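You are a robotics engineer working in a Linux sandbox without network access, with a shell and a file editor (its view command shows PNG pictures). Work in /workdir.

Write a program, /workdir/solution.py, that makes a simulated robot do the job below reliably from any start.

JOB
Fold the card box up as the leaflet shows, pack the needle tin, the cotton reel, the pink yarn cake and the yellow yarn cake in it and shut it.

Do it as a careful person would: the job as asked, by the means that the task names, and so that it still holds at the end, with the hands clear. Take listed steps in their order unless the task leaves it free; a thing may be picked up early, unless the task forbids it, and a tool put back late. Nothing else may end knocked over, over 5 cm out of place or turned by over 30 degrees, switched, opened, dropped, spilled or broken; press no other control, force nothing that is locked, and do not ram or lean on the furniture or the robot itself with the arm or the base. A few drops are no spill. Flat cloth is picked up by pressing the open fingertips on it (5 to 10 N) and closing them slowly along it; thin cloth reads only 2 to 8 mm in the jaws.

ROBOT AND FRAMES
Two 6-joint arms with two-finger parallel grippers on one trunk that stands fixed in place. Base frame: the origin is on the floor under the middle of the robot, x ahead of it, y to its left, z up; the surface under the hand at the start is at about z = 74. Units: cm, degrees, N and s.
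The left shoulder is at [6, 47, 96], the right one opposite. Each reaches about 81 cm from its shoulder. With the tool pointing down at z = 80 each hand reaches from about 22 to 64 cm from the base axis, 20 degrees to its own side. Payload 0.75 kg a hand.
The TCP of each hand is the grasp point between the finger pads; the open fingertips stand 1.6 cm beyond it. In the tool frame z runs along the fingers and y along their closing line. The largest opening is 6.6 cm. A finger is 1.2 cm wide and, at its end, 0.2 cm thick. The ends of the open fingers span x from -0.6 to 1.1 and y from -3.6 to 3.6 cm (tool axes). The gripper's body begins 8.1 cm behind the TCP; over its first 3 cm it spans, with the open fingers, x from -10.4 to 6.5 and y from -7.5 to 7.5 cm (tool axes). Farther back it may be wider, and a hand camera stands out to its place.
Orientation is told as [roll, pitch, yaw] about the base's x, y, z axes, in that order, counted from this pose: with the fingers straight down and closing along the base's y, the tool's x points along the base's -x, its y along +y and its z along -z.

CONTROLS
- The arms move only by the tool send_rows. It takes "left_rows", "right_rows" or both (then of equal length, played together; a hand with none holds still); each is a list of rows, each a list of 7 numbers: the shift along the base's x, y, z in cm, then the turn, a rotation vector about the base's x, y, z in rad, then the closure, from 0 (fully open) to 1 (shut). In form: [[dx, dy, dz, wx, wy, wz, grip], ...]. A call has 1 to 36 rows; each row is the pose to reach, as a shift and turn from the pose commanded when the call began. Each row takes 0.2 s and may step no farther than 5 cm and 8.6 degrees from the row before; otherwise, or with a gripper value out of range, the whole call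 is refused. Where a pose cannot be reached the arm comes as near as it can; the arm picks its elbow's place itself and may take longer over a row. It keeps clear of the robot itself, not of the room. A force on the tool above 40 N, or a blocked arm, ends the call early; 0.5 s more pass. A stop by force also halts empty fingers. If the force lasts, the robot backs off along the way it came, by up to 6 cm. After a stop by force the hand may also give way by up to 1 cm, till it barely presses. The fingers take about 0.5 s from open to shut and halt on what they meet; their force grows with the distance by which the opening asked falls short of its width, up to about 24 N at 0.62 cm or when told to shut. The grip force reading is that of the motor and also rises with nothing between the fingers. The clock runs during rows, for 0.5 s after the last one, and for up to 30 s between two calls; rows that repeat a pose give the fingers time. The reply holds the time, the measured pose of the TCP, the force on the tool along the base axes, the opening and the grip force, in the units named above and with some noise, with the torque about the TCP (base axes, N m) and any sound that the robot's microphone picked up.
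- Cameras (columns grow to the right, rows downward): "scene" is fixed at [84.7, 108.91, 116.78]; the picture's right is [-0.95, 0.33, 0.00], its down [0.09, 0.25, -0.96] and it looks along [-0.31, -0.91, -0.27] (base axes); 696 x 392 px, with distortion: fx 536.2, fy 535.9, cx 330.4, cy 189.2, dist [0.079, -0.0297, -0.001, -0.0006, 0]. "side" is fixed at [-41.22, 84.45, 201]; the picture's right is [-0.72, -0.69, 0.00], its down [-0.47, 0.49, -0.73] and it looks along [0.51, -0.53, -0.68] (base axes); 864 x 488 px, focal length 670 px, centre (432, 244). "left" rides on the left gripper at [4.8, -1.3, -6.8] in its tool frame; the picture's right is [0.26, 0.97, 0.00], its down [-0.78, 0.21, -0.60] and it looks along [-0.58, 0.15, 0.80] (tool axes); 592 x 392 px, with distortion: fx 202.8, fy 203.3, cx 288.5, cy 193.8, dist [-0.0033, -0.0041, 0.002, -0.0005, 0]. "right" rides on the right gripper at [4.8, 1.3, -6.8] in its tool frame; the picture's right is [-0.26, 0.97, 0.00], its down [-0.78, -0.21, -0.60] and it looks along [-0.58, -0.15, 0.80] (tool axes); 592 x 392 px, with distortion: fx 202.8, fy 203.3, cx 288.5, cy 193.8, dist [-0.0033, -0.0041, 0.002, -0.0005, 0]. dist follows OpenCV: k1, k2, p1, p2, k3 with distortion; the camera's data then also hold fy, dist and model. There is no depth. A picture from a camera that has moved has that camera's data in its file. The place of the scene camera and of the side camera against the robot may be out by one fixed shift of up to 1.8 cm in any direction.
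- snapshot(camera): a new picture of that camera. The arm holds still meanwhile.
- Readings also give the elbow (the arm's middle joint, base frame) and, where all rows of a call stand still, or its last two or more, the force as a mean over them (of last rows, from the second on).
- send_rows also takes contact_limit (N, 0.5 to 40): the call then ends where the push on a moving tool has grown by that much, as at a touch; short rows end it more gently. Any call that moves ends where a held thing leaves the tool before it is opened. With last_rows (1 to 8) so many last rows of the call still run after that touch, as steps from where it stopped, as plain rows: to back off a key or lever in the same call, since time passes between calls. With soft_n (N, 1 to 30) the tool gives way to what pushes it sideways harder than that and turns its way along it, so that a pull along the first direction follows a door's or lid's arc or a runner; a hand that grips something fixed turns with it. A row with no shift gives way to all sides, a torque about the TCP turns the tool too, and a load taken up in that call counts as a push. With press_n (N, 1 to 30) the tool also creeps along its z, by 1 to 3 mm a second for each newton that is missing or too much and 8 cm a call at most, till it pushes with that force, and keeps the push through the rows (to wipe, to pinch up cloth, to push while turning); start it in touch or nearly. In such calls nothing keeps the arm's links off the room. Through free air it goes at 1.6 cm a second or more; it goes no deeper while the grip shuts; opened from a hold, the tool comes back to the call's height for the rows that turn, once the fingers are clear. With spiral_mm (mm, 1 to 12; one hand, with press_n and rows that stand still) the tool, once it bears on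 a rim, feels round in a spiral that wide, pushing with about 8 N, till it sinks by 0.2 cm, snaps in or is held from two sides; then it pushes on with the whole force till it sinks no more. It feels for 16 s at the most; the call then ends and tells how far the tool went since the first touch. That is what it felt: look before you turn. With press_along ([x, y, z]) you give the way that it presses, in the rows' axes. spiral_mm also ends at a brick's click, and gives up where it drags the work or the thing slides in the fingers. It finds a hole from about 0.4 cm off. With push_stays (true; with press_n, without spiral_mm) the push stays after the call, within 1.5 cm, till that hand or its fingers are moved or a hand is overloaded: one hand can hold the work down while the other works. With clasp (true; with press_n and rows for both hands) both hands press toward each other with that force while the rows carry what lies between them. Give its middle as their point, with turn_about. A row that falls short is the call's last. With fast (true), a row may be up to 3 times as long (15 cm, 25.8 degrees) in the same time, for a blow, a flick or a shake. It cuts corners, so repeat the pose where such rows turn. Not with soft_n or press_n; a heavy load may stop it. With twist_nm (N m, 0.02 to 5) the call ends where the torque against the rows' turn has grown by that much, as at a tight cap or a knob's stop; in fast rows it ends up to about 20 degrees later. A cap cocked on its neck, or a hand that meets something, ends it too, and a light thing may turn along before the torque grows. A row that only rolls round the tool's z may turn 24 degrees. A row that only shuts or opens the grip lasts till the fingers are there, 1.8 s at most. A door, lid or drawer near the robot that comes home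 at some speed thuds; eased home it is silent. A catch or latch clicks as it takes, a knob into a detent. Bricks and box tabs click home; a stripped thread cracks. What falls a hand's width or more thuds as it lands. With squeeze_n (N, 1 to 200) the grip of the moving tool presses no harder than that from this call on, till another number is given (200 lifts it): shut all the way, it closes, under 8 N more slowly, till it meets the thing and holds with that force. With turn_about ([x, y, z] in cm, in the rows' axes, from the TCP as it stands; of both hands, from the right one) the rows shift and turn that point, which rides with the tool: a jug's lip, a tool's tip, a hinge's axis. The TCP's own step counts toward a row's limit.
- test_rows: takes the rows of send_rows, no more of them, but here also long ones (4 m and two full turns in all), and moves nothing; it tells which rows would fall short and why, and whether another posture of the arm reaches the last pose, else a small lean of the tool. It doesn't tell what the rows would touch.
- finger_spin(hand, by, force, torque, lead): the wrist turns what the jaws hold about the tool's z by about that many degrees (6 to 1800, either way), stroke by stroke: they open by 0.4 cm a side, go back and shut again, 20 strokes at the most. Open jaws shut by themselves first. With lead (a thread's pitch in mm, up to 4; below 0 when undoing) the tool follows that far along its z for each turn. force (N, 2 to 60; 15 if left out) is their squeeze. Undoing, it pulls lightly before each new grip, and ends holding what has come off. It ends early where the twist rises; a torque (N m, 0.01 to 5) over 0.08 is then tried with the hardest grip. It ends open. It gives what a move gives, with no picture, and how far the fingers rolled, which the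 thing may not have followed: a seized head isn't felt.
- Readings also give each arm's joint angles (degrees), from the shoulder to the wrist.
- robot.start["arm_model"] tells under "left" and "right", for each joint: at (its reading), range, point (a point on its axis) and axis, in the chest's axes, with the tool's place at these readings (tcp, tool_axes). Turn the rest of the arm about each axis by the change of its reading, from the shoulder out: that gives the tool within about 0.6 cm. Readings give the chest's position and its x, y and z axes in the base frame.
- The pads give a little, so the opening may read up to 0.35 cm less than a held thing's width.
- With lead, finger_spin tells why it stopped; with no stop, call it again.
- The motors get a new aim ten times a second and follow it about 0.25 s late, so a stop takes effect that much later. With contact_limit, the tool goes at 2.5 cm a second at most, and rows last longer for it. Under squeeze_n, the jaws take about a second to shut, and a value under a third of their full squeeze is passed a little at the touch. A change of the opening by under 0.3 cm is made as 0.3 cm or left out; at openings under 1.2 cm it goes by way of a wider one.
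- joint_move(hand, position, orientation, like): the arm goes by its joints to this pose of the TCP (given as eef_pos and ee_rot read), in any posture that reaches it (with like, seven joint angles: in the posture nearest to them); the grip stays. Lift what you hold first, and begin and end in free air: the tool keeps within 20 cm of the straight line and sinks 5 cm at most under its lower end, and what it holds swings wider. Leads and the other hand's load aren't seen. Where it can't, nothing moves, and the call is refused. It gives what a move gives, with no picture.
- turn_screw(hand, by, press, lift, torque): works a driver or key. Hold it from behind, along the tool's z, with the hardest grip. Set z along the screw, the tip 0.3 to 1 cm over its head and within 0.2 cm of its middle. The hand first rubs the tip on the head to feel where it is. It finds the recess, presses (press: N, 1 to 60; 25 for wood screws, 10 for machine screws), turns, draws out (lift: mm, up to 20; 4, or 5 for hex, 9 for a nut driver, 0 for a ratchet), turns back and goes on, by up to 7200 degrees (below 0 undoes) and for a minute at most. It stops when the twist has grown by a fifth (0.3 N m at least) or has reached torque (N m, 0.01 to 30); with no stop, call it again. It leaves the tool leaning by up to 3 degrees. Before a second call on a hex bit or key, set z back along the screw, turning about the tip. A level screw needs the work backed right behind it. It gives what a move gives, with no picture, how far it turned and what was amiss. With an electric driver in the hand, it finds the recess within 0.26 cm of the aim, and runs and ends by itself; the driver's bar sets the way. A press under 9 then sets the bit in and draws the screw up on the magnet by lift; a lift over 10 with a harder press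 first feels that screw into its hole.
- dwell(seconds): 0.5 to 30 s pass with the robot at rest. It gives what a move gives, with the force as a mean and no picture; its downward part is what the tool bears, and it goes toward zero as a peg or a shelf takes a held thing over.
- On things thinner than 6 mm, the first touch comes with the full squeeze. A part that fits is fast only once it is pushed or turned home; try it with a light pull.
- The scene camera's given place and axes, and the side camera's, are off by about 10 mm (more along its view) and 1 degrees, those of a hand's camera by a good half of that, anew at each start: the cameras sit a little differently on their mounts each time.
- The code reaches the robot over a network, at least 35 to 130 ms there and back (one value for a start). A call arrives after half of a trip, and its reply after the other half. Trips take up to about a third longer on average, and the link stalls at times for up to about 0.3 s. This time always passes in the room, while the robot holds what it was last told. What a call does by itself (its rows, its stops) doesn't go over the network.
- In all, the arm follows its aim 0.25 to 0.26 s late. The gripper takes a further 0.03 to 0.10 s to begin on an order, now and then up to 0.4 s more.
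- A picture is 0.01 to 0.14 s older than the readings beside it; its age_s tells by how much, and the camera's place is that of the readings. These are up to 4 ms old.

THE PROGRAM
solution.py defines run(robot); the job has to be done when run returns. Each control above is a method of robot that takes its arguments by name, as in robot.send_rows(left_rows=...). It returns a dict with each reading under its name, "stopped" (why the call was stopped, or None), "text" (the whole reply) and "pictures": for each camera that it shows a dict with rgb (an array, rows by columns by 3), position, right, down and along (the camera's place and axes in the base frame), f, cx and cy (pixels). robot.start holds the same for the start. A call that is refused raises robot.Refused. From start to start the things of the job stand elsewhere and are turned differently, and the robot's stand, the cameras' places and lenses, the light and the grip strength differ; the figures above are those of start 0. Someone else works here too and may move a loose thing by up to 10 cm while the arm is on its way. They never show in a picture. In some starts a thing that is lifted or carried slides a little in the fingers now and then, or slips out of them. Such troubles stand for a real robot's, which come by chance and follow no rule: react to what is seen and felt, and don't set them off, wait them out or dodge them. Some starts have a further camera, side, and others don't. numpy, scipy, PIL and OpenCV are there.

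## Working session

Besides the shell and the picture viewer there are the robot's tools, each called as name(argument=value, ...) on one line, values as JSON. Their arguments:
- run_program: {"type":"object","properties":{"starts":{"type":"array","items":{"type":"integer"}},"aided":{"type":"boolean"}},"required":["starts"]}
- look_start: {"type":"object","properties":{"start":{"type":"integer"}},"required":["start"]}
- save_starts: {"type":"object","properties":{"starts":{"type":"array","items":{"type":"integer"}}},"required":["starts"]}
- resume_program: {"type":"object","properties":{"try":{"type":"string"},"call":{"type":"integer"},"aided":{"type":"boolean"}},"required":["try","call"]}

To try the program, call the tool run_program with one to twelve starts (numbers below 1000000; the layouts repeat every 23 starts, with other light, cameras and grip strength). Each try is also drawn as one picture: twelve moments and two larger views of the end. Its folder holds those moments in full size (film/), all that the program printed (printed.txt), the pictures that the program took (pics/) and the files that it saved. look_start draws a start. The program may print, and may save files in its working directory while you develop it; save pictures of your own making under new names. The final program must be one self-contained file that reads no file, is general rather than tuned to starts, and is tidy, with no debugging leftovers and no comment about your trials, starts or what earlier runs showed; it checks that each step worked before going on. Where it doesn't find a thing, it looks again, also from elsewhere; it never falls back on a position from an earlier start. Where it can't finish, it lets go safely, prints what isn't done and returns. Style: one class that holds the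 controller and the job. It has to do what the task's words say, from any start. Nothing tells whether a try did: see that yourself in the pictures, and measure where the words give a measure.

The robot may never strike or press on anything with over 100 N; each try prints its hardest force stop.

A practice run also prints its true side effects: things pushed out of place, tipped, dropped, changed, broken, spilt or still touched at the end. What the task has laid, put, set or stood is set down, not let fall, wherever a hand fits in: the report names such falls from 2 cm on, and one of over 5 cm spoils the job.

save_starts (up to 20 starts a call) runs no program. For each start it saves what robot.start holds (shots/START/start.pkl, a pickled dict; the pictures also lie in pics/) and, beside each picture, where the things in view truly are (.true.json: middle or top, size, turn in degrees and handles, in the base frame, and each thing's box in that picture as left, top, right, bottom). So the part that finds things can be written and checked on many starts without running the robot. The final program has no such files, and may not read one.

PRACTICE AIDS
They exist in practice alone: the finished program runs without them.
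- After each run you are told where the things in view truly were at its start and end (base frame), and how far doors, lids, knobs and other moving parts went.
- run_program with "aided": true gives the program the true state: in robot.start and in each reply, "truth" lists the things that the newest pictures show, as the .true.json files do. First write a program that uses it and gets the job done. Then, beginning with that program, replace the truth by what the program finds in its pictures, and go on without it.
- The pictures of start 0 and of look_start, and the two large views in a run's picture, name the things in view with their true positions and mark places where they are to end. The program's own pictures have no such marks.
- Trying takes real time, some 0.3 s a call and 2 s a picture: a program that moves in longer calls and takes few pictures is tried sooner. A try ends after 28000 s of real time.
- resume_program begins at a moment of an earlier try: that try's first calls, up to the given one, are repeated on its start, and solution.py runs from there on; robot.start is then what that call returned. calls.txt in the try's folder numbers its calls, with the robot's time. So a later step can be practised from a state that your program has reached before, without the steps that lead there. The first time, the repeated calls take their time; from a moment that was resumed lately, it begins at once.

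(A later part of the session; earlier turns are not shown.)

```bash
cd /workdir && cat prog/b_motion.py
```

```text
class BoxPacker:
    """The controller of both arms and the job that it does."""

    def __init__(self, robot):
        self.robot = robot
        self.readings = robot.start
        self.sounds = ''
        self.tints = {}
        self.offsets = {hand: np.zeros(6) for hand in HANDS}
        self.mounts = {hand: np.zeros(6) for hand in HANDS}
        self.goal, self.slack, self.sent, self.push = {}, {}, {}, {}
        self.opening = {hand: OPEN for hand in HANDS}
        self.adrift = set()
        self.start_from_readings()
        self.origin, self.axes, self.mirror = vec(0, 0, TABLE_HEIGHT), np.eye(3), 1
        self.front, self.back = 'right', 'left'
        self.table_edge = 15.0
        self.angles = {name: 0.0 for name in PANELS}
        self.places = {}
        self.surveyed = []
        self.carrying = False

    # The arm's geometry and give.

    @staticmethod
    def arm(hand, joints):
        """The TCP, the tool's axes and each joint's axis and place, in the base frame."""
        s = -HANDS[hand]
        root = rot(z=s * joints[0])
        upper = root @ rot(y=joints[1])
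        fore = upper @ rot(y=joints[2])
        rolled = fore @ rot(z=s * joints[3])
        tool = rolled @ rot(y=joints[4]) @ rot(z=s * joints[5])
        shoulder = SHOULDER[hand]
        elbow = shoulder + upper @ vec(ELBOW_OFFSET, 0, LINK)
        wrist = elbow + LINK * fore[:, 2]
        axes = np.array([s * root[:, 2], root[:, 1], root[:, 1], s * fore[:, 2], rolled[:, 1],
                         s * tool[:, 2]])
        places = np.array([shoulder, shoulder, elbow, wrist, wrist, wrist])
        return wrist + WRIST_TO_TCP * tool[:, 2], tool, axes, places

    def joints_for(self, hand, tip, tool):
        """The joint readings for a pose in the box frame; the tool leans in where it's too far."""
        tip = self.origin + self.axes @ tip - SHOULDER[hand]
        tool = self.axes @ tool * vec(1, self.mirror, 1)
        for _ in range(100):
            wrist = tip - tool @ (FINGERTIP + vec(0, 0, WRIST_TO_TCP))
            if np.linalg.norm(wrist) < WRIST_REACH:
                break
            tool = rot(*0.3 * unit(np.cross(tip, wrist))) @ tool
        else:
            raise RuntimeError('a place is out of reach')
        upper, kink = np.hypot(ELBOW_OFFSET, LINK), heading((LINK, ELBOW_OFFSET))
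        bend = np.degrees(np.arccos((wrist @ wrist - upper ** 2 - LINK ** 2) / (2 * upper * LINK)))
        pitch = (heading((wrist[2], np.hypot(*wrist[:2])))
                 - heading((upper + LINK * cosd(bend), LINK * sind(bend))))
        rest = (rot(z=heading(wrist)) @ rot(y=pitch + bend)).T @ tool
        s = -HANDS[hand]
        joints = vec(s * heading(wrist), pitch - kink, bend + kink, s * heading(rest[:, 2]),
                     np.degrees(np.arccos(rest[2, 2])), s * heading((-rest[2, 0], rest[2, 1])))
        return np.clip(joints - self.offsets[hand], JOINT_LOW, JOINT_HIGH)

    def deflection(self, hand, joints, push):
        """How far the soft joints must be told ahead to bear the arm's weight and exert a push."""
        tcp, tool, axes, places = self.arm(hand, joints)
        upper, fore = (places[2] - places[1]) / LINK, (places[3] - places[2]) / LINK
        x, z, none = tool[:, 0], tool[:, 2], np.zeros(3)
        levers = np.array([none, 0.99 * upper + 0.58 * fore + 0.31 * z, 0.68 * fore + 0.12 * z,
                           0.53 * z, 0.14 * z + 0.1 * x, none])
        weight = (np.cross(levers, vec(0, 0, 1)) * axes).sum(1)
        torque = (np.cross(tcp + tool @ FINGERTIP - places, push) * axes).sum(1) / 100
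        return weight + np.degrees(torque / JOINT_STIFFNESS)

    def joints(self, hand):
        return np.delete(self.readings[hand + '_joint angles'], 2)

    def box_pose(self, hand, joints):
        tcp, tool = self.arm(hand, joints + self.offsets[hand])[:2]
        return ((tcp + tool @ FINGERTIP - self.origin) @ self.axes,
                self.axes.T @ tool * vec(1, self.mirror, 1))

    def tip(self, hand):
        """Where the point between the fingertips is."""
        return self.box_pose(hand, self.joints(hand))[0]

    def aim(self, hand):
        """What the hand was last told."""
        return Way(*self.box_pose(hand, self.goal[hand]), self.opening[hand], self.push[hand])

    def gap(self, hand):
        return self.readings[hand + '_opening']

    def in_box_frame(self, place):
        return (vec(place[0], place[1], self.origin[2]) - self.origin) @ self.axes

    # Moving.

    def note(self, reply):
        self.readings = reply
        self.sounds += ' '.join(re.findall('heard: .*', reply['text']))

    def start_from_readings(self):
        """Guess the commanded poses where they are unknown: at the start and after a stop."""
        for hand in HANDS:
            joints = self.joints(hand)
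            self.goal[hand], self.slack[hand], self.push[hand] = joints, np.zeros(6), NO_PUSH
            self.sent[hand] = self.arm(hand, joints + self.deflection(hand, joints, NO_PUSH))[:2]
        self.adrift = set(HANDS)

    def anchor(self, hand):
        """In free air, make a guessed command certain by giving it as an absolute pose."""
        if hand in self.adrift:
            tcp, tool = self.sent[hand]
            angles = Rotation.from_matrix(tool @ TOOL_DOWN).as_euler('xyz', degrees=True)
            self.note(self.robot.joint_move(hand=hand, position=tcp.tolist(),
                                            orientation=angles.tolist(),
                                            like=self.readings[hand + '_joint angles']))
            self.adrift.remove(hand)

    def move(self, ways, step=2.5, turn=7.0, hold=0, **options):
        """Take hands through lists of ways together, at so many cm and degrees a row."""
        last = {hand: self.aim(hand) for hand in ways}
        targets = {hand: [] for hand in ways}
        for leg in zip(*ways.values()):
            spans, count = {}, 1
            for hand, way in zip(ways, leg):
                start = last[hand]
                end = Way(*[old if new is None else new for old, new in zip(start, way)])
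                first, final = (self.joints_for(hand, w.tip, w.tool) for w in (start, end))
                if np.abs(final - first).max() > 180 and min(start.tip[2], end.tip[2]) < 6:
                    raise RuntimeError('the wrist would have to turn right round')
                count = max(count, np.linalg.norm(end.tip - start.tip) / step,
                            np.linalg.norm(turn_between(start.tool, end.tool)) / turn,
                            np.abs(final - first).max() / 9,
                            np.linalg.norm(end.push - start.push) / 5)
                spans[hand], last[hand] = (start, end, first, final), end
            for part in np.linspace(0, 1, int(np.ceil(count - 1e-3)) + 1)[1:]:
                for hand, (start, end, first, final) in spans.items():
                    tip, _, opening, push = (a + part * (b - a) for a, b in zip(start, end))
                    tool = self.box_pose(hand, first + part * (final - first))[1]
                    targets[hand].append((self.joints_for(hand, tip, tool), opening, push))
        self.play({hand: self.commands(hand, row + row[-1:] * hold)
                   for hand, row in targets.items()}, options)

    def commands(self, hand, targets):
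        """The poses to command so that weight, push and friction leave the arm at its targets."""
        poses = []
        for joints, opening, push in targets:
            self.slack[hand] = np.clip(self.slack[hand] + 10 * (joints - self.goal[hand]), -1, 1)
            self.goal[hand], self.opening[hand], self.push[hand] = joints, opening, push
            load = self.deflection(hand, joints, self.axes @ push)
            lag = self.slack[hand] * (JOINT_FRICTION + GEAR_FRICTION * np.abs(load))
            closure = float(np.clip(1 - opening / OPEN, 0, 1))
            poses.append((*self.arm(hand, joints + load + lag)[:2], closure))
        return poses

    def play(self, poses, options):
        """Send commanded poses as rows, halving the steps that are too long for one."""
        poses = [dict(zip(poses, row)) for row in zip(*poses.values())]
        while poses:
            before, count = self.sent, 0
            while count < min(len(poses), 36):
                row = poses[count]
                turns = {hand: turn_between(before[hand][1], row[hand][1]) for hand in row}
                if any(np.linalg.norm(row[hand][0] - before[hand][0]) > 4.9
                       or np.linalg.norm(turns[hand]) > 8.5 for hand in row):
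                    poses.insert(count, {hand: ((before[hand][0] + row[hand][0]) / 2,
                                                rot(*turns[hand] / 2) @ before[hand][1],
                                                row[hand][2]) for hand in row})
                else:
                    before, count = row, count + 1
            rows = {hand + '_rows': [self.as_row(hand, *row[hand]) for row in poses[:count]]
                    for hand in before}
            self.note(self.robot.send_rows(**rows, **options))
            self.sent = {**self.sent, **{hand: pose[:2] for hand, pose in before.items()}}
            text = self.readings['text']
            if 'left the tool' in text and not self.carrying:
                count = int(re.search(r'stopped in row (\d+)', text).group(1)) - 1
                kept = dict(self.goal), dict(self.slack), dict(self.push)
                self.start_from_readings()
                self.goal, self.slack, self.push = kept
            elif self.readings['stopped'] or 'out of reach' in text:
                self.start_from_readings()
                raise RuntimeError('a move was stopped')
            poses = poses[count:]

    def as_row(self, hand, tcp, tool, closure):
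        turn = np.radians(turn_between(self.sent[hand][1], tool))
        return [*(tcp - self.sent[hand][0]).tolist(), *turn.tolist(), closure]

    def go(self, hand, *ways, **options):
        self.move({hand: ways}, **options)

    def wait(self, seconds):
        self.note(self.robot.dwell(seconds=seconds))

    def clear_height(self):
        """A height at which the fingertips pass over the box and the things."""
        return max(9.0, max(part.rim[:, 2].max() for part in self.shape(self.angles).values()) + 3)

    def travel(self, hand, way, hold=0):
        """Go up, over and down to a way."""
        start = self.aim(hand).tip
        height = self.clear_height()
        if start[2] < height - 0.5:
            self.go(hand, Way(vec(*start[:2], height), push=NO_PUSH))
        self.anchor(hand)
        above = vec(*way.tip[:2], max(height, way.tip[2]))
        self.go(hand, way._replace(tip=above), way, step=3.5, hold=hold)

    def stand_by(self, hand, y=None):
        """Take a hand out of the other one's way."""
        home = 1 if hand == self.back else -1
        way = Way(vec(0, y or 4 + 26 * home, 19), lean(0, 0, 90 * home), OPEN)
        now = self.aim(hand)
        if np.linalg.norm(now.tip - way.tip) > 1.5 or (now.tool * way.tool).sum() < 2.97:
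            self.travel(hand, way)

    def press(self, hand, x, y, tool, opening, force):
        """Hold the card down on the table."""
        self.travel(hand, Way(vec(x, y, 8), tool, opening))
        self.go(hand, Way(vec(x, y, 1.5)), Way(vec(x, y, 0.5)), Way(push=vec(0, 0, -force)), step=2)

    def back_off(self):
        """Stop pushing, let go and take both hands up."""
        self.carrying = False
        for hand in HANDS:
            try:
                opening = min(self.gap(hand) + 1.5, OPEN)
                self.go(hand, Way(opening=opening, push=NO_PUSH), hold=3, squeeze_n=200)
                tip = self.aim(hand).tip
                self.go(hand, Way(vec(*tip[:2], max(tip[2], 18))), step=1.5)
            except (RuntimeError, self.robot.Refused):
                continue
```

```bash
cd /workdir && cat prog/c_vision.py
```

```text
    # Pictures.

    def snapshot(self, hand):
        return self.read_picture(hand, self.robot.snapshot(camera=hand)['pictures'][hand])

    def read_picture(self, hand, picture):
        """A picture with its camera, its colours against the table's and what each pixel shows."""
        rgb = picture['rgb'].astype(np.float32)
        view = SimpleNamespace(hand=hand, joints=self.joints(hand), dist=vec(*picture['dist']),
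                               focal=vec(picture['f'], picture['fy']),
                               centre=vec(picture['cx'], picture['cy']),
                               sharp=cv2.GaussianBlur(rgb, (0, 0), 0.6))
        self.place_camera(view, self.offsets[hand], self.mounts[hand])
        logs = np.log(cv2.GaussianBlur(rgb, (0, 0), 1.0) + 4)
        on_table = self.rectified(view, logs, np.arange(30, 57), np.arange(-55, 56)).reshape(-1, 3)
        on_table = on_table[on_table[:, 2] > 0]
        if len(on_table) < 100:
            on_table = logs.reshape(-1, 3)
        bright = on_table[on_table[:, 2] > np.percentile(on_table[:, 2], 97) - 0.25]
        tints, unclipped = bright - bright[:, 2:], bright.max(axis=1) < np.log(250)
        if unclipped.mean() > 0.1:
            self.tints[hand] = np.median(tints[unclipped], axis=0)
        logs -= np.median(bright[:, 2]) + self.tints.get(hand, np.median(tints, axis=0))
        view.redness, view.yellowness = logs[..., 0] - logs[..., 1], logs[..., 1] - logs[..., 2]
        view.light = logs.mean(axis=2)
        warmth = view.redness + view.yellowness + 0.14 * view.light
        card = (warmth > 0.19) & (view.light > -2.2)
        table = (warmth < 0.15) & (view.light > -0.75) & (np.abs(view.redness) < 0.15)
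        view.kinds = (card * INSIDE + table * OUTSIDE).astype(np.float32)
        edge = [(self.table_edge, y, self.origin[2]) for y in range(-70, 71, 2)]
        far = [(90, y, self.origin[2]) for y in range(70, -71, -2)]
        view.kinds *= self.filled(view, [np.array(edge + far)])
        return view

    @staticmethod
    def mount(hand, error):
        """The hand camera's place and axes in the tool frame."""
        k = HANDS[hand]
        along = unit(vec(-0.577, 0.153 * k, 0.802))
        right = unit(np.cross(vec(-0.776, 0.205 * k, -0.597), along))
        axes = np.column_stack([right, np.cross(along, right), along])
        return vec(4.76, -1.27 * k, -6.75) + error[:3], rot(*error[3:]) @ axes

    def place_camera(self, view, offsets, mount_error):
        tcp, tool = self.arm(view.hand, view.joints + offsets)[:2]
        place, axes = self.mount(view.hand, mount_error)
        view.place, view.axes = tcp + tool @ place, tool @ axes

    @staticmethod
    def lens(view, points):
        """The pixels of points in the camera's own frame."""
        flat = points[..., :2] / np.maximum(points[..., 2:], 1e-2)
        x, y = flat[..., 0], flat[..., 1]
        r = np.minimum(x * x + y * y, 4.0)
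        k1, k2, p1, p2, k3 = view.dist
        gain = 1 + r * (k1 + r * (k2 + r * k3)) + 2 * np.clip(p1 * y + p2 * x, -0.1, 0.1)
        return (flat * gain[..., None] + r[..., None] * vec(p2, p1)) * view.focal + view.centre

    def pixels(self, view, points):
        return self.lens(view, (points - view.place) @ view.axes)

    def rectified(self, view, image, xs, ys):
        """An image as it lies on the table, with x down the rows and y along them."""
        grid = np.stack(np.meshgrid(xs, ys, [self.origin[2]], indexing='ij'), axis=-1)[:, :, 0]
        pixels = np.clip(self.pixels(view, grid), -9, 9999).astype(np.float32)
        return cv2.remap(image, pixels, None, cv2.INTER_NEAREST)

    def filled(self, view, polygons):
        mask = np.zeros(view.light.shape, np.uint8)
        for polygon in polygons:
            pixels = np.clip(self.pixels(view, polygon), -2e4, 2e4)
            cv2.fillPoly(mask, [np.round(pixels * 16).astype(np.int32)], 1, shift=4)
        return mask

    @staticmethod
    def sampled(image, pixels, order=0):
        return map_coordinates(image, [pixels[..., 1], pixels[..., 0]], order=order)

    def find_edges(self, image, kinds, pixels, normals, reach):
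        """The strongest step from a dark inside to a bright outside along each normal."""
        steps = np.arange(-reach - 3, reach + 3.1, 0.5)
        line = pixels[:, None] + steps[:, None] * normals[:, None]
        values, kind = self.sampled(image, line, 1), self.sampled(kinds, line)
        rise = values[:, 8:-4] - values[:, 4:-8]
        usable = rise * (kind[:, :-12] == INSIDE) * (kind[:, 12:] == OUTSIDE)
        best = np.clip(usable.argmax(axis=1), 1, rise.shape[1] - 2)
        rows = np.arange(len(best))
        before, peak, after = (rise[rows, best + i] for i in (-1, 0, 1))
        fine = np.clip((before - after) / np.minimum(2 * (before - 2 * peak + after), -1e-6), -1, 1)
        return pixels + (steps[best + 6] + fine / 2)[:, None] * normals, usable[rows, best] > 15

    # The box in pictures.

    @staticmethod
    def shape(angles):
        """Each panel's rim, the rim's direction and the inner face's normal in the box frame."""
        parts = {None: SimpleNamespace(turn=np.eye(3), shift=vec(0, 0, HALF_CARD))}
        for name, flat in PANELS.items():
            parent, fold = parts[flat.parent], rot(*angles[name] * flat.axis)
            turn = parent.turn @ fold
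            shift = parent.shift + parent.turn @ (flat.crease - fold @ flat.crease)
            parts[name] = SimpleNamespace(turn=turn, shift=shift, rim=flat.rim @ turn.T + shift,
                                          along=flat.along @ turn.T,
                                          face=np.tile(turn[:, 2], (len(flat.rim), 1)))
        del parts[None]
        return parts

    def box_mask(self, view, angles, origin, axes):
        return self.filled(view, [origin + (part.rim + s * HALF_CARD * part.face) @ axes.T
                                  for part in self.shape(angles).values() for s in (1, -1)])

    def silhouette(self, view, angles, origin, axes, panels):
        """The rim points that border the box's image: which, on what face, and their normals."""
        parts = self.shape(angles)
        rim, along, face = (np.vstack([getattr(parts[name], field) for name in panels])
                            for field in ('rim', 'along', 'face'))
        outward, sight = np.cross(along, face), (view.place - origin) @ axes - rim
        depth = -HALF_CARD * np.sign((sight * outward).sum(1) * (sight * face).sum(1))[:, None]
        edge = rim + depth * face
        here, ahead, outside = (self.pixels(view, origin + (edge + shift) @ axes.T)
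                                for shift in (0, 0.05 * along, 0.1 * outward + depth * face))
        normals = unit(ahead - here)[:, ::-1] * vec(1, -1)
        normals *= np.sign(((outside - here) * normals).sum(1))[:, None]
        free = 1 - self.box_mask(view, angles, origin, axes)
        chosen = self.sampled(free, here + 2.5 * normals) * self.sampled(free, here + 6 * normals)
        chosen = np.flatnonzero(chosen)
        return chosen, depth[chosen], normals[chosen]

    def fit_box(self, view, panels, hinges=(), reach=12, floating=False):
        """Match the edges of some panels: by the box's place, some hinges and, if the camera's
        pose is in doubt, the box's height and tilt."""
        doubt = 1.0 if floating else 1e-3
        spread = np.r_[3, 3, 3 * doubt, 6 * doubt, 6 * doubt, 8, np.full(len(hinges), 10.0)]

        def state(x):
            folds = {name: self.angles[name] + more for name, more in zip(hinges, x[6:])}
            return {**self.angles, **folds}, self.origin + x[:3], rot(*x[3:6]) @ self.axes

        def points(x):
            parts = self.shape(state(x)[0])
            rim = np.vstack([parts[name].rim for name in panels])[chosen]
            return rim + depth * np.vstack([parts[name].face for name in panels])[chosen]

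        def pixels(x):
            _, origin, axes = state(x)
            return self.pixels(view, origin + points(x) @ axes.T)

        def misfit(x):
            return ((pixels(x) - found) * normals).sum(1)

        x = np.zeros(len(spread))
        for span in (span for span in (30, 20, 12, 8, 5, 3, 3) if span <= reach):
            chosen, depth, normals = self.silhouette(view, *state(x), panels)
            found, seen = self.find_edges(view.sharp[..., 2], view.kinds, pixels(x), normals, span)
            x, sigma = robust_step(misfit, x, spread, span / 5, 0.2 * seen)
        good = seen & (np.abs(misfit(x)) < 1.5)
        inner, outer = (self.sampled(view.kinds, pixels(x) + k * normals) for k in (-3, 3))
        angles, origin, axes = state(x)
        return SimpleNamespace(angles=angles, origin=origin, axes=axes, sigma=sigma, view=view,
                               share=good.sum() / max((good | (inner * outer != 0)).sum(), 20),
                               points=points(x)[good], found=found[good], normals=normals[good])

    def best_guess(self, view, guesses):
        """Of some sets of folds, the one with which the box best covers the card in the picture."""
        def score(guess):
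            mask = self.box_mask(view, {**self.angles, **guess}, self.origin, self.axes)
            change = sum(abs(angle - self.angles[name]) for name, angle in guess.items())
            return (view.kinds * mask).sum() - 2 * change
        return max([{}, *guesses], key=score)

    def search_box(self, views, turns, radius):
        """Move and turn the box frame to where the box's outline best fits pictures."""
        xs, ys = np.arange(-20, 110), np.arange(-85, 86)
        ground = np.clip(sum(self.rectified(view, view.kinds, xs, ys) for view in views), -1, 1)
        eye = (views[0].place - self.origin) @ self.axes
        outlines = [eye[:2] + (part.rim[:, :2] - eye[:2]) * eye[2] / (eye[2] - part.rim[:, 2:])
                    for part in self.shape(self.angles).values()]
        far = np.hypot(*np.meshgrid(xs[45:-45] - self.origin[0], ys[45:-45] - self.origin[1],
                                    indexing='ij')) > radius
        best = (-np.inf,)
        for turn in turns:
            axes = rot(z=turn) @ self.axes
            body = np.zeros((91, 91), np.uint8)
            for outline in outlines:
                corners = (outline @ axes[:2, :2].T + 45)[:, ::-1]
                cv2.fillPoly(body, [np.round(corners * 16).astype(np.int32)], 1, shift=4)
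            ring = cv2.dilate(body, np.ones((7, 7))) - body
            pattern = (body / body.sum() - ring / ring.sum()).astype(np.float32)
            scores = cv2.matchTemplate(ground, pattern, cv2.TM_CCORR) - 9 * far
            i, j = np.unravel_index(scores.argmax(), scores.shape)
            if scores[i, j] > best[0]:
                best = scores[i, j], vec(xs[i + 45], ys[j + 45], self.origin[2]), axes
        _, self.origin, self.axes = best

    def look(self, hand, x, y, hinges=(), panels=tuple(PANELS), guesses=()):
        """Find the box anew from above a place on it, and how far some hinges are folded."""
        def carried(name):
            return name is not None and (name in hinges or carried(PANELS[name].parent))

        steady = [name for name in panels if not carried(name)]
        guesses = guesses or [{name: angle} for name in hinges for angle in range(0, 111, 5)]
        home = 1 if hand == self.back else -1
        for part, higher, camera in ((1, 0, 90), (1, 0, 90), (0, 5, 135), (0, 8, 180), (0, 4, 90)):
            tip = vec(part * x, y, max(17, self.clear_height()) + higher)
            self.travel(hand, Way(tip, lean(0, 0, camera * home), OPEN), hold=2)
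            view = self.snapshot(hand)
            before = self.origin
            if self.match_box(view, steady, panels, hinges, guesses):
                if np.linalg.norm(self.origin - before) < 3:
                    return view
            else:
                known = self.origin, self.axes
                self.search_box([view], range(-45, 46, 3), 14)
                if not self.match_box(view, steady, panels, hinges, guesses):
                    self.origin, self.axes = known
        raise RuntimeError('the box is not to be seen')

    def match_box(self, view, steady, panels, hinges, guesses):
        known = self.origin, self.axes, dict(self.angles)
        if hinges and steady:
            fit = self.fit_box(view, steady)
            if fit.share > 0.7:
                self.origin, self.axes = fit.origin, fit.axes
        self.angles.update(self.best_guess(view, guesses))
        fit = self.fit_box(view, panels, hinges)
        if fit.share < 0.65 or fit.sigma[:2].max() > 0.3 or fit.sigma[5] > 1:
            self.origin, self.axes, self.angles = known
            return False
        self.origin, self.axes, self.angles = fit.origin, fit.axes, fit.angles
        return True

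    # Calibration.

    def fit_fingers(self, view):
        """Match the open fingers' edges, which tie the camera to the fingertips."""
        points, along = [], []
        for s in (1, -1):
            for start, direction, sense, span in (
                    (vec(0.84, 3.585 * s, 1.63), vec(0.204, 0.426 * s, -1), -s, (0.3, 3, 14)),
                    (vec(0, 3.3 * s, 1.63), vec(-1, 0, 0), s, (-0.3, 0.3, 6)),
                    (vec(-0.12, 3.3 * s, 1.63), vec(-0.36, 0.099 * s, -1), s, (0.3, 5, 20))):
                points += [start + t * direction for t in np.linspace(*span)]
                along += [sense * direction] * span[2]
        points, along = np.array(points), np.array(along)

        def pixels(error, shift=0):
            place, axes = self.mount(view.hand, error)
            return self.lens(view, (points + shift - place) @ axes)

        def misfit(error):
            return ((pixels(error) - found) * normals).sum(1)[seen]

        red = view.sharp[..., 0]
        kinds = np.where(red < 100, INSIDE, OUTSIDE)
        error = np.zeros(6)
        for reach in (30, 20, 12, 8, 5, 3, 3):
            normals = unit(pixels(error, 0.02 * along) - pixels(error))[:, ::-1] * vec(-1, 1)
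            found, seen = self.find_edges(red, kinds, pixels(error), normals, reach)
            error, _ = robust_step(misfit, error, MOUNT_SPREAD, reach / 5, 0.5)
        return error, misfit

    def calibrate(self, fits, fingers):
        """Find the joints' offsets, the cameras' mounts and the blank's place from all pictures."""
        def split(x):
            return (dict(zip(HANDS, x[:12].reshape(2, 6))), dict(zip(HANDS, x[12:24].reshape(2, 6))),
                    self.origin + x[24:27], rot(z=x[27]) @ self.axes)

        def misfit(x):
            offsets, mounts, origin, axes = split(x)
            errors = [fingers[hand](mounts[hand]) for hand in HANDS]
            for fit in fits:
                self.place_camera(fit.view, offsets[fit.view.hand], mounts[fit.view.hand])
                pixels = self.pixels(fit.view, origin + fit.points @ axes.T)
                errors.append(((pixels - fit.found) * fit.normals).sum(1))
            return np.concatenate(errors)

        weight = np.concatenate([np.full(len(fingers[hand](np.zeros(6))), 1.0) for hand in HANDS]
                                + [np.full(len(fit.points), 0.1) for fit in fits])
        spread = np.r_[OFFSET_SPREAD, OFFSET_SPREAD, MOUNT_SPREAD, MOUNT_SPREAD, 5, 5, 0.2, 10]
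        x = np.r_[(*self.offsets.values(), *self.mounts.values(), np.zeros(4))]
        for scale in (8, 4, 2, 1, 1):
            x, _ = robust_step(misfit, x, spread, scale, weight)
        error = np.median(np.abs(misfit(x)))
        self.offsets, self.mounts, self.origin, self.axes = split(x)
        return error

    # The things in pictures.

    @staticmethod
    def coloured(view, name, margin=0.0):
        thing = THINGS[name]
        return ((view.redness > thing.redness[0]) & (view.redness < thing.redness[1])
                & (view.yellowness > thing.yellowness[0] + margin)
                & (view.yellowness < thing.yellowness[1]) & (view.light > -1.7)).astype(np.uint8)

    def shows_in_box(self, view, name):
        """Whether a thing's top is seen over the box's floor; the reel is told by its hole."""
        steps = np.arange(-6.6, 6.7, 0.2)
        spots = np.array([(x, y, THINGS[name].height + 2 * HALF_CARD) for x in steps for y in steps])
        middle, ring = (self.pixels(view, self.origin + points @ self.axes.T)
                        for points in (spots, spots[:, None] + 1.2 * COMPASS))
        share = self.sampled(self.coloured(view, name), ring).mean(1)
        if name == 'cotton reel':
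            hole = self.sampled(view.light, ring).min(1) - self.sampled(view.light, middle)
            return ((share > 0.5) & (hole > 0.25)).any()
        return share.max() > 0.75

    def find_thing(self, view, name):
        """The places where a thing's colour and outline fit: (x, y, turn) and the misfit."""
        found = []
        for margin in (0.0, 0.11) if name == 'cotton reel' else (0.0,):
            coloured = self.coloured(view, name, margin)
            mask = cv2.morphologyEx(coloured, cv2.MORPH_OPEN, np.ones((3, 3)))
            mask = cv2.dilate(mask, cv2.getStructuringElement(cv2.MORPH_CROSS, (3, 3)))
            for contour in cv2.findContours(mask, cv2.RETR_EXTERNAL, cv2.CHAIN_APPROX_NONE)[0]:
                hull = cv2.convexHull(contour)
                inside = cv2.fillConvexPoly(np.zeros_like(mask), hull, 1) > 0
                if 60 < inside.sum() < 2e4 and coloured[inside].mean() > 0.55:
                    found += self.fit_thing(view, name, hull[:, 0].astype(float))
        return sorted(found, key=lambda sighting: sighting[1])

    def fit_thing(self, view, name, hull):
        """Match how far a blob and the thing's image extend in each direction."""
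        thing = THINGS[name]
        top = self.origin[2] + thing.height
        camera = np.array([[view.focal[0], 0, view.centre[0]], [0, view.focal[1], view.centre[1]],
                           [0, 0, 1]])
        rays = cv2.undistortPoints(hull[:, None], camera, view.dist)[:, 0]
        rays = np.column_stack([rays, np.ones(len(rays))]) @ view.axes.T
        if rays[:, 2].max() > -0.3:
            return []
        blob = view.place[:2] + rays[:, :2] * (top - view.place[2]) / rays[:, 2:]
        compass = COMPASS[:, :2]
        extent, farthest = (blob @ compass.T).max(0), hull[(blob @ compass.T).argmax(0)]
        beyond = farthest + 3 * unit(farthest - hull.mean(0))
        unhidden = ((view.light > -0.95) | (np.abs(view.redness) > 0.25)).astype(np.uint8)
        clear = self.sampled(cv2.erode(unhidden, np.ones((3, 3))), beyond) > 0
        rim = compass * thing.width / 2
        if thing.length > thing.width:
            rim = rim * 0.2 + np.sign(compass) * (vec(thing.length, thing.width) - 0.6) / 2
        shrink = (view.place[2] - top) / (view.place[2] - top + thing.height)

        def misfit(x):
            upper = start[:2] + x[:2] + rim @ rot(z=start[2] + x[2])[:2, :2].T
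            lower = view.place[:2] + (upper - view.place[:2]) * shrink
            least = (upper @ compass.T).max(0)
            most = np.maximum(least, (lower @ compass.T).max(0))
            if name != 'cotton reel':
                least = most
            return (extent + x[3] - np.clip(extent + x[3], least, most))[clear]

        if clear.sum() < (20 if name == 'cotton reel' else 14):
            return []
        centre, (length, width), turn = cv2.minAreaRect(blob.astype(np.float32))
        start = vec(*centre, turn if length > width else turn + 90)
        x = np.zeros(4)
        for scale in (1, 0.5, 0.3, 0.2):
            x, _ = robust_step(misfit, x, vec(5, 5, 30, 0.03), scale)
        place = start + x[:3]
        distance = np.linalg.norm(vec(*place[:2], top) - view.place)
        error = np.sqrt(np.mean(misfit(x) ** 2)) / (0.15 + 0.004 * distance)
        if name == 'cotton reel':
            rings = vec(*place[:2], top) + np.array([1.2 * COMPASS, 0.3 * COMPASS])
            wood, dark = self.sampled(view.light, self.pixels(view, rings))
            error += dark.min() > wood.min() - 0.05
        on_table = 12 < place[0] < 85 and abs(place[1]) < 68
        return [(place, error + distance / 100)] if error < 1 and on_table else []
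```

```bash
cd /workdir && sed -n 1,400p prog/d_job.py
```

```text
    # Getting ready.

    def until(self, done, act, tries=4):
        """Act and check till a step has worked; after a mishap, back off and begin with a look."""
        for attempt in range(tries + 1):
            try:
                if done():
                    return
                if attempt < tries:
                    act(attempt)
            except (RuntimeError, self.robot.Refused):
                self.back_off()
        raise RuntimeError('it did not work in several tries')

    def post(self, hand, place, leaning):
        """A way in the box frame from one in the base frame that is given for the left hand."""
        k = HANDS[hand]
        tool = lean(k * leaning[0], leaning[1], k * leaning[2])
        return Way(self.in_box_frame((place[0], k * place[1])) + vec(0, 0, place[2]),
                   self.axes.T @ tool * vec(1, self.mirror, 1), OPEN)

    def survey(self):
        """Look round with both hands, find the blank and calibrate the arms on it."""
        views = [self.read_picture(hand, self.robot.start['pictures'][hand]) for hand in HANDS]
        for hand in HANDS:
            self.travel(hand, self.post(hand, *SURVEY[-1]))
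        for posts in (SURVEY, SEARCH, SURVEY):
            for hand in HANDS:
                for post in posts:
                    self.travel(hand, self.post(hand, *post), hold=2)
                    views.append(self.snapshot(hand))
                self.travel(hand, self.post(hand, *SURVEY[-1]))
            if self.find_blank(views):
                self.surveyed = views
                return
            views = []
        raise RuntimeError('the blank is not to be seen')

    def fit_blank(self, views, reach):
        fits = [self.fit_box(view, PANELS, reach=reach, floating=True) for view in views]
        return [fit for fit in fits if fit.share > 0.8 and len(fit.points) > 25]

    def find_blank(self, views):
        fingers = {}
        for hand in HANDS:
            trials = [self.fit_fingers(view) for view in views if view.hand == hand][-3:]
            self.mounts[hand], fingers[hand] = max(
                trials, key=lambda trial: (np.abs(trial[1](trial[0])) < 1).sum())
        for view in views:
            self.place_camera(view, self.offsets[view.hand], self.mounts[view.hand])
        guesses = []
        for mirror in (1, -1):
            self.origin, self.axes = vec(42, 0, TABLE_HEIGHT), np.diag(vec(1, mirror, 1))
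            self.search_box(views, range(-90, 91, 3), 35)
            guesses.append((sum(fit.share ** 4 for fit in self.fit_blank(views, 30)),
                            mirror, self.origin, self.axes))
        _, self.mirror, self.origin, self.axes = max(guesses)
        self.front, self.back = ('right', 'left')[::self.mirror]
        for reach in (30, 12, 5):
            fits = self.fit_blank(views, reach)
            error = self.calibrate(fits, fingers)
            for view in views:
                self.place_camera(view, self.offsets[view.hand], self.mounts[view.hand])
        self.find_table_edge(views)
        counts = [sum(fit.view.hand == hand for fit in fits) for hand in HANDS]
        return error < 1 and min(counts) >= 3

    def find_table_edge(self, views):
        """Find the line from which on all pictures agree in showing the table's top."""
        xs, ys = np.arange(15, 38, 0.5), np.arange(-50, 51)
        seen, table = np.zeros(len(xs)), np.zeros(len(xs))
        for view in views:
            blank = cv2.dilate(self.box_mask(view, self.angles, self.origin, self.axes),
                               np.ones((9, 9)))
            lit = (view.light > -0.9) * (1 - blank)
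            seen += self.rectified(view, lit, xs, ys).sum(1)
            table += self.rectified(view, lit * (view.kinds == OUTSIDE), xs, ys).sum(1)
        self.table_edge = xs[np.argmax(table > 0.88 * seen)]

    def find_things(self):
        for name in THINGS:
            sightings = [sighting for view in self.surveyed
                         for sighting in self.find_thing(view, name)]
            if sightings:
                self.places[name] = min(sightings, key=lambda sighting: sighting[1])[0]
            else:
                self.search_thing(name)

    def search_thing(self, name):
        """Look for a thing from place after place, first on the side where it was last seen."""
        last = self.places.get(name, np.zeros(3))[1]
        for hand in sorted(HANDS, key=lambda hand: -HANDS[hand] * last):
            for other in HANDS:
                self.stand_by(other)
            for post in SEARCH:
                self.travel(hand, self.post(hand, *post), hold=2)
                sightings = self.find_thing(self.snapshot(hand), name)
                if sightings:
                    self.places[name] = sightings[0][0]
                    self.stand_by(hand)
                    return
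        raise RuntimeError(f'the {name} is not to be seen')

    def in_the_way(self, name, place):
        """Whether a thing there is in the work area or in the blank's way to it."""
        radius = THINGS[name].length / 2
        spot = place[:2] * vec(1, self.mirror)
        if np.linalg.norm(spot - np.clip(spot, *WORK_AREA)) < radius:
            return True
        shift, turn = self.way_to(FOLDING_Y, near=True)
        rim = np.vstack([flat.rim for flat in PANELS.values()]) - self.in_box_frame(place)
        return any(np.linalg.norm((rim + self.in_box_frame(place)) @ rot(z=part * turn).T
                                  + part * shift - self.in_box_frame(place), axis=1).min()
                   < radius + 2.5 for part in np.linspace(0.2, 1, 9))

    def parking_place(self, name):
        """The nearest bare spot of table that is out of the way."""
        here = self.places[name]
        others = [place[:2] for other, place in self.places.items() if other != name]
        spots = [vec(x, np.sign(here[1]) * y) for x in range(30, 55, 2) for y in range(34, 53, 2)]
        for spot in sorted(spots, key=lambda spot: np.linalg.norm(spot - here[:2])):
            if (spot[0] > self.table_edge + 6 and not self.in_the_way(name, spot * vec(1, 0.95))
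                    and all(np.linalg.norm(spot - other) > 11 for other in others)):
                return spot
        raise RuntimeError(f'there is no room to put the {name} aside')

    def clear_work_area(self):
        def blocking():
            return [name for name, place in self.places.items() if self.in_the_way(name, place)]

        def put_aside(_):
            name = blocking()[0]
            hand = self.sight_thing(name)
            if name in blocking():
                spot = self.parking_place(name)
                self.pick_up(hand, name)
                self.carry(hand, name, self.in_box_frame(spot), 4.5)
                self.places[name] = vec(*spot, self.places[name][2])
        self.until(lambda: not blocking(), put_aside, 10)
        for hand in HANDS:
            self.stand_by(hand)

    # Moving the box.

    def way_to(self, y, near):
        """The shift and the turn, in the box frame, that put the box square at its work place:
        near the robot to reach its far panels, else with room and table round its near ones."""
        x = NEAR_X if near else max(FAR_X, self.table_edge + 11)
        return self.in_box_frame((x, self.mirror * y)), heading(self.axes[0])

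    def bring_box(self, y, look, near=False):
        for _ in range(8):
            shift, turn = self.way_to(y, near)
            if (np.abs(self.axes @ shift)[:2] < (0.9, 1.8)).all() and abs(turn) < 4:
                return
            slide = self.pull_tray if self.angles['inner wall'] > 45 else self.drag_blank
            slide(shift, turn)
            self.origin, self.axes = self.origin + self.axes @ shift, self.axes @ rot(z=turn)
            for hand in HANDS:
                self.stand_by(hand)
            look()
        raise RuntimeError('the box does not slide into place')

    def drag_blank(self, shift, turn):
        """Slide the blank under the fingertips of both hands, which outrun it a little.

        It turns much more readily while it slides, so a short way gets a detour.
        """
        detour = vec(0, -np.clip(abs(turn) - np.linalg.norm(shift), 0, 4), 0)
        ways = {}
        for hand, y in ((self.back, 18), (self.front, -4)):
            self.press(hand, 0, y, lean(90 * np.sign(y), 25, 90 * np.sign(y)), 0, 8)
            path = [1.15 * part * shift + (1 - abs(2 * part - 1)) * detour
                    + rot(z=1.3 * part * turn) @ vec(0, y, 0.45) for part in np.linspace(0, 1, 7)]
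            ways[hand] = [Way(tip, push=1.3 * unit(tip - before) + vec(0, 0, -8))
                          for before, tip in zip(path, path[1:])]
            ways[hand] += [Way(push=vec(0, 0, -8)), Way(push=NO_PUSH)]
        self.move(ways, step=1)
        self.move({hand: [Way(self.aim(hand).tip + vec(0, 0, 8))] for hand in HANDS})

    def grip_tray(self):
        self.travel(self.front, Way(TRAY_GRIP + vec(0, 0, 5), lean(0, 0, 180), 3.3))
        self.go(self.front, Way(TRAY_GRIP), Way(opening=0), hold=3)
        if not 0.5 < self.gap(self.front) < 1.3:
            raise RuntimeError('the front wall is not between the fingers')

    def pull_tray(self, shift, turn):
        self.stand_by(self.back, 38)
        self.grip_tray()
        self.go(self.front, Way(shift + rot(z=turn) @ TRAY_GRIP, lean(0, 0, 180 + turn)), step=1.2,
                hold=2)
        self.go(self.front, Way(opening=2.6), hold=2)

    # Folding.

    def fold_flank(self, name, hand, y, crease, width, roll, opening, most, seconds):
        """Fold a side or a wing while the other hand holds the card down.

        The outer fingertip lifts the panel's edge by friction, then bends the panel far past
        upright, since the crease springs back by two fifths.
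        """
        s = name[1]
        home, holder = (1, self.front) if hand == self.back else (-1, self.back)

        def at(out, up, push=(0, 0), roll=roll, tilt=0, gap=opening, aside=0):
            outer = vec(s * (crease + out), y + home * aside, up + 0.48 * sind(tilt))
            return Way(outer - vec(s * cosd(roll), 0, -sind(roll)) * gap / 2,
                       rot(y=s * roll) @ lean(90 * home, tilt, 90 * home), gap,
                       vec(-s * push[0], 0, push[1]))

        def bending(angle, force=1):
            force *= 2.5 + max(angle - 120, 0) / 30
            out, up = rot(z=angle)[:2, :2] @ vec(width - 1.25, -HALF_CARD) + vec(0, HALF_CARD)
            return at(out, up, force * vec(sind(angle), cosd(angle)), 0, 30, 2.5, 1.5)

        def go(ways, brace=0, **pace):
            held = [Way(push=vec(s * brace, 0, -20))] * len(ways)
            self.move({hand: ways, holder: held}, **pace)

        def lift(rest, force, angles):
            edge, below = width * cosd(rest), max(width * sind(rest) - 0.15, 0)
            go([at(edge + 0.7, 0.9), at(edge + 0.6, 0.3), at(edge + 0.55, 0, (0, -2))], step=1.5,
               hold=2)
            go([at(edge - 0.22, 0, (3, -2)), at(edge - 0.22, 0.15, (force, 0))], 0.6 * force,
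               step=0.3, hold=3)
            go([at(width * cosd(a) - 0.22, width * sind(a) - below, (force, 0)) for a in angles],
               0.6 * force, step=0.33, hold=2)

        rest = max(self.angles[name], 0)
        out = width + 0.7 if rest < 40 else width * cosd(rest - 20) + 1
        self.travel(hand, at(out, 9, gap=opening if rest < 40 else OPEN))
        if not self.push[holder].any():
            self.press(holder, -s * 4.3, y + 1.5, lean(90, 38, 90), 0, 20)
        if rest < 7:
            lift(0, 6.5, (10, 32))
            go([at(width + 0.9, 3)], step=1.5)
            rest = 12
        if rest < 40:
            lift(rest, 4.5, np.linspace(rest, 52, 4)[1:])
            if rest < 22 and s * (self.aim(hand).tip - self.tip(hand))[0] > 1.7:
                go([at(width + 1.5, 5)], step=1.5)
                return
        else:
            go([at(out, 2.5, gap=OPEN)])
        go([at(width * (0.9 * cosd(a) + 0.1 * (cosd(a) - sind(a) + part)) + HALF_CARD * sind(a),
               width * part, (force, 0), 0, tilt, gap)
            for a, part, force, tilt, gap in ((55, 0.62, 4, 13, 0.75 * opening),
                                              (72, 0.66, 3, 30, 2.5))], step=0.6)
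        go([bending(a) for a in (90, 105, 120, 135, most)], step=0.6, hold=2)
        told = most
        for _ in range(5):
            tip = self.tip(hand)
            reached = heading((s * tip[0] - crease + 1.25, tip[2] - 0.38)) + 1
            if reached > most - 2.5:
                break
            told = min(told + most - reached, most + 30)
            go([bending(told)], step=0.3, hold=2)
        self.wait(seconds)
        go([bending(a, 0) for a in (140, 120, 100)]
           + [at(1.6, up, (0, 0), 0, 30, 2.5) for up in (width - 1, 8)], step=1.2)
        self.angles[name] = 0.59 * reached

    def fold_side(self, s):
        name = 'side', s
        panels = [part for part in PANELS if part[0] not in ('front ear', 'back ear')]
        look = partial(self.look, self.front, 4 * s, -13, [name], panels)

        def done():
            self.stand_by(self.back)
            look()
            return self.angles[name] > 84

        def act(attempt):
            self.bring_box(FOLDING_Y, look, near=s > 0)
            most = 150 - s if self.angles[name] < 70 else 142 + 3 * attempt
            self.fold_flank(name, self.front, -6.5 if s > 0 else -2, 8.15, 5.32, 3.5, OPEN, most, 9)
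        self.until(done, act, 7)

    def fold_ear(self, name):
        """Take an ear between the fingers and swing it in, far past square."""
        s = name[1]
        k, hand, holder = (1, self.back, self.front) if name[0] == 'back ear' else (
            -1, self.front, self.back)
        look = partial(self.look, hand, 3 * s, 13 * k, [name],
                       [part for part in PANELS if part == name or part[0] != name[0]],
                       [{name: angle} for angle in range(-50, 111, 5)])

        def at(angle, height=3.2, opening=0.0):
            wall = 8.15 + (height - HALF_CARD) * cosd(self.angles['side', s])
            return Way(vec(s * (wall - 4.5 * sind(angle)), k * (8.31 + 4.5 * cosd(angle)), height),
                       lean(0, 0, k * s * (90 + max(angle, -8))), opening)

        def done():
            look()
            return self.angles[name] > 80

        def act(attempt):
            if not self.push[holder].any():
                self.bring_box(FOLDING_Y, look)
                self.press(holder, 0, -11.5 * k, lean(-90 * k, 38, -90 * k), OPEN, 20)
            rest, most = self.angles[name], 156 + 3 * attempt
            start = max(rest, -8)
            self.travel(hand, at(rest, 7.5, 5.5))
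            self.go(hand, at(rest, 3.2, 5.5), at(start, 3.2, 1.5), at(start), step=1.5, hold=2)
            if not 0.08 < self.gap(hand) < 0.5:
                raise RuntimeError('the ear is not between the fingers')
            self.go(hand, *map(at, np.linspace(start, most, 26)), hold=20)
            self.go(hand, *map(at, np.linspace(most, 90, 11)), at(90, 3.2, 2.4), at(90, 3.2, 2.4),
                    at(90, 7.5, 2.4), step=1.5)
            self.angles[name] = 90.0
        self.until(done, act)

    def fold_ears(self):
        """The ears start out splayed, the more so the farther their side was bent."""
        ends = {'front ear': self.back, 'back ear': self.front}
        for end in ends:
            for s in (-1, 1):
                self.angles[end, s] = -3.3 * max(self.angles['side', s] - 83, 0)
        for end, idle in ends.items():
            self.stand_by(idle)
            for s in (-1, 1):
                self.fold_ear((end, s))

    def at_front(self, out, up, roll=3.5, opening=OPEN, push=(0, 0), finger=1):
        """The front hand's outer (1) or inner (-1) fingertip, from the front wall's crease."""
        middle = vec(0, -8.66 - out, up) + finger * vec(0, cosd(roll), sind(roll)) * opening / 2
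        return Way(middle, rot(x=roll) @ lean(0, 0, 180), opening, vec(0, *push))

    def work_front(self, ways, brace=0, **pace):
        held = [Way(push=vec(0, -brace, -25))] * len(ways)
        self.move({self.front: ways, self.back: held}, **pace)

    def hold_floor(self, look):
        if not self.push[self.back].any():
            self.bring_box(FOLDING_Y, look)
            self.press(self.back, 0, 7, lean(90, 38, 90), 0, 25)

    def raise_front_wall(self):
        """Lift the front strip's edge by friction, roll the fingertip under it and raise it."""
        at, go = self.at_front, self.work_front
        look = partial(self.look, self.front, 0, -15, ['front wall'])

        def done():
            look()
            return self.angles['front wall'] > 33

        def act(attempt):
            self.hold_floor(look)
            force = 3.5 + 0.7 * attempt
            self.travel(self.front, at(11.7, 8))
            go([at(11.7, 1), at(11.7, 0.3), at(11.7, 0.3)], step=2)
            go([at(11.7, 0, push=(0, -4))], step=1, hold=1)
            go([at(10.9, 0, push=(force, -4)), at(10.8, 1.2, 12, push=(force, 0))], 3, step=0.33)
            go([at(10.2, 2.8, 35, push=(2.5, 0.5))], 3, step=0.4)
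            go([at(9.7 * cosd(a) + HALF_CARD * sind(a), HALF_CARD + 9.7 * sind(a), roll,
                   push=1.5 * vec(sind(a), cosd(a)))
                for a, roll in ((25, 50), (45, 45), (65, 35), (90, 30))], step=0.7, hold=3)
            go([at(5, 8.3, 30), at(9, 6, 30), at(15.5, 5, 30)])
            self.angles['front wall'] = 42.0
        self.stand_by(self.back)
        self.until(done, act)

    def lock_front_wall(self):
        """Roll the inner wall over the ears and press its tabs into the floor's slots."""
        at, go = self.at_front, self.work_front

        def on_inner_wall(angle):
            top = min(0.85 * angle, 90)
            return (vec(0, 5.46) + 0.66 * vec(-sind(top), cosd(top))
                    + rot(z=angle)[:2, :2] @ vec(HALF_CARD, 3.4))

        def astride(angle, outer, force, shift=(0, 0)):
            span = on_inner_wall(angle) - vec(0.1, outer)
            return at(*(on_inner_wall(angle) + shift), heading((-span[0], span[1])),
                      np.hypot(*span), (0, -force), -1)

        def bend_inner_wall():
            low = min(self.angles['front wall'] - 7, 60)
            self.travel(self.front, at(15.5, 3, 30))
            go([at(9.5 * cosd(low) + 0.4, 9.5 * sind(low), 30, 4.8, finger=-1)]
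               + [at(9.3 * cosd(a) + 0.4, 9.3 * sind(a), 30, 4.8, 1.5 * vec(sind(a), cosd(a)), -1)
                  for a in np.linspace(low, 90, 4)[1:]], step=0.9)
            go([at(*(on_inner_wall(a) + vec(0.2, 0)), 30, 4.8, 2 * vec(cosd(a), -sind(a)), -1)
                for a in (20, 40, 60, 75)], step=0.6)

        def done():
            self.look(self.front, 0, -9, ['front wall'])
            return self.angles['front wall'] > 78 and 'click' in self.sounds

        def act(attempt):
            self.hold_floor(lambda: self.look(self.front, 0, -9))
            if self.angles['inner wall']:
                self.travel(self.front, astride(90, 3.2, 0, (8, 0.6)))
                go([astride(90, 3.2, 0, (0, 0.6))], step=0.8)
            else:
                bend_inner_wall()
            self.angles.update(TRAY_FOLDS)
            for stage in ((90, 3.2, 3), (105, 2.8, 5), (120, 2.5, 5), (135, 2.2, 4), (150, 2.0, 3),
                          (165, 1.8, 2)):
                go([astride(*stage)], step=0.4)
```

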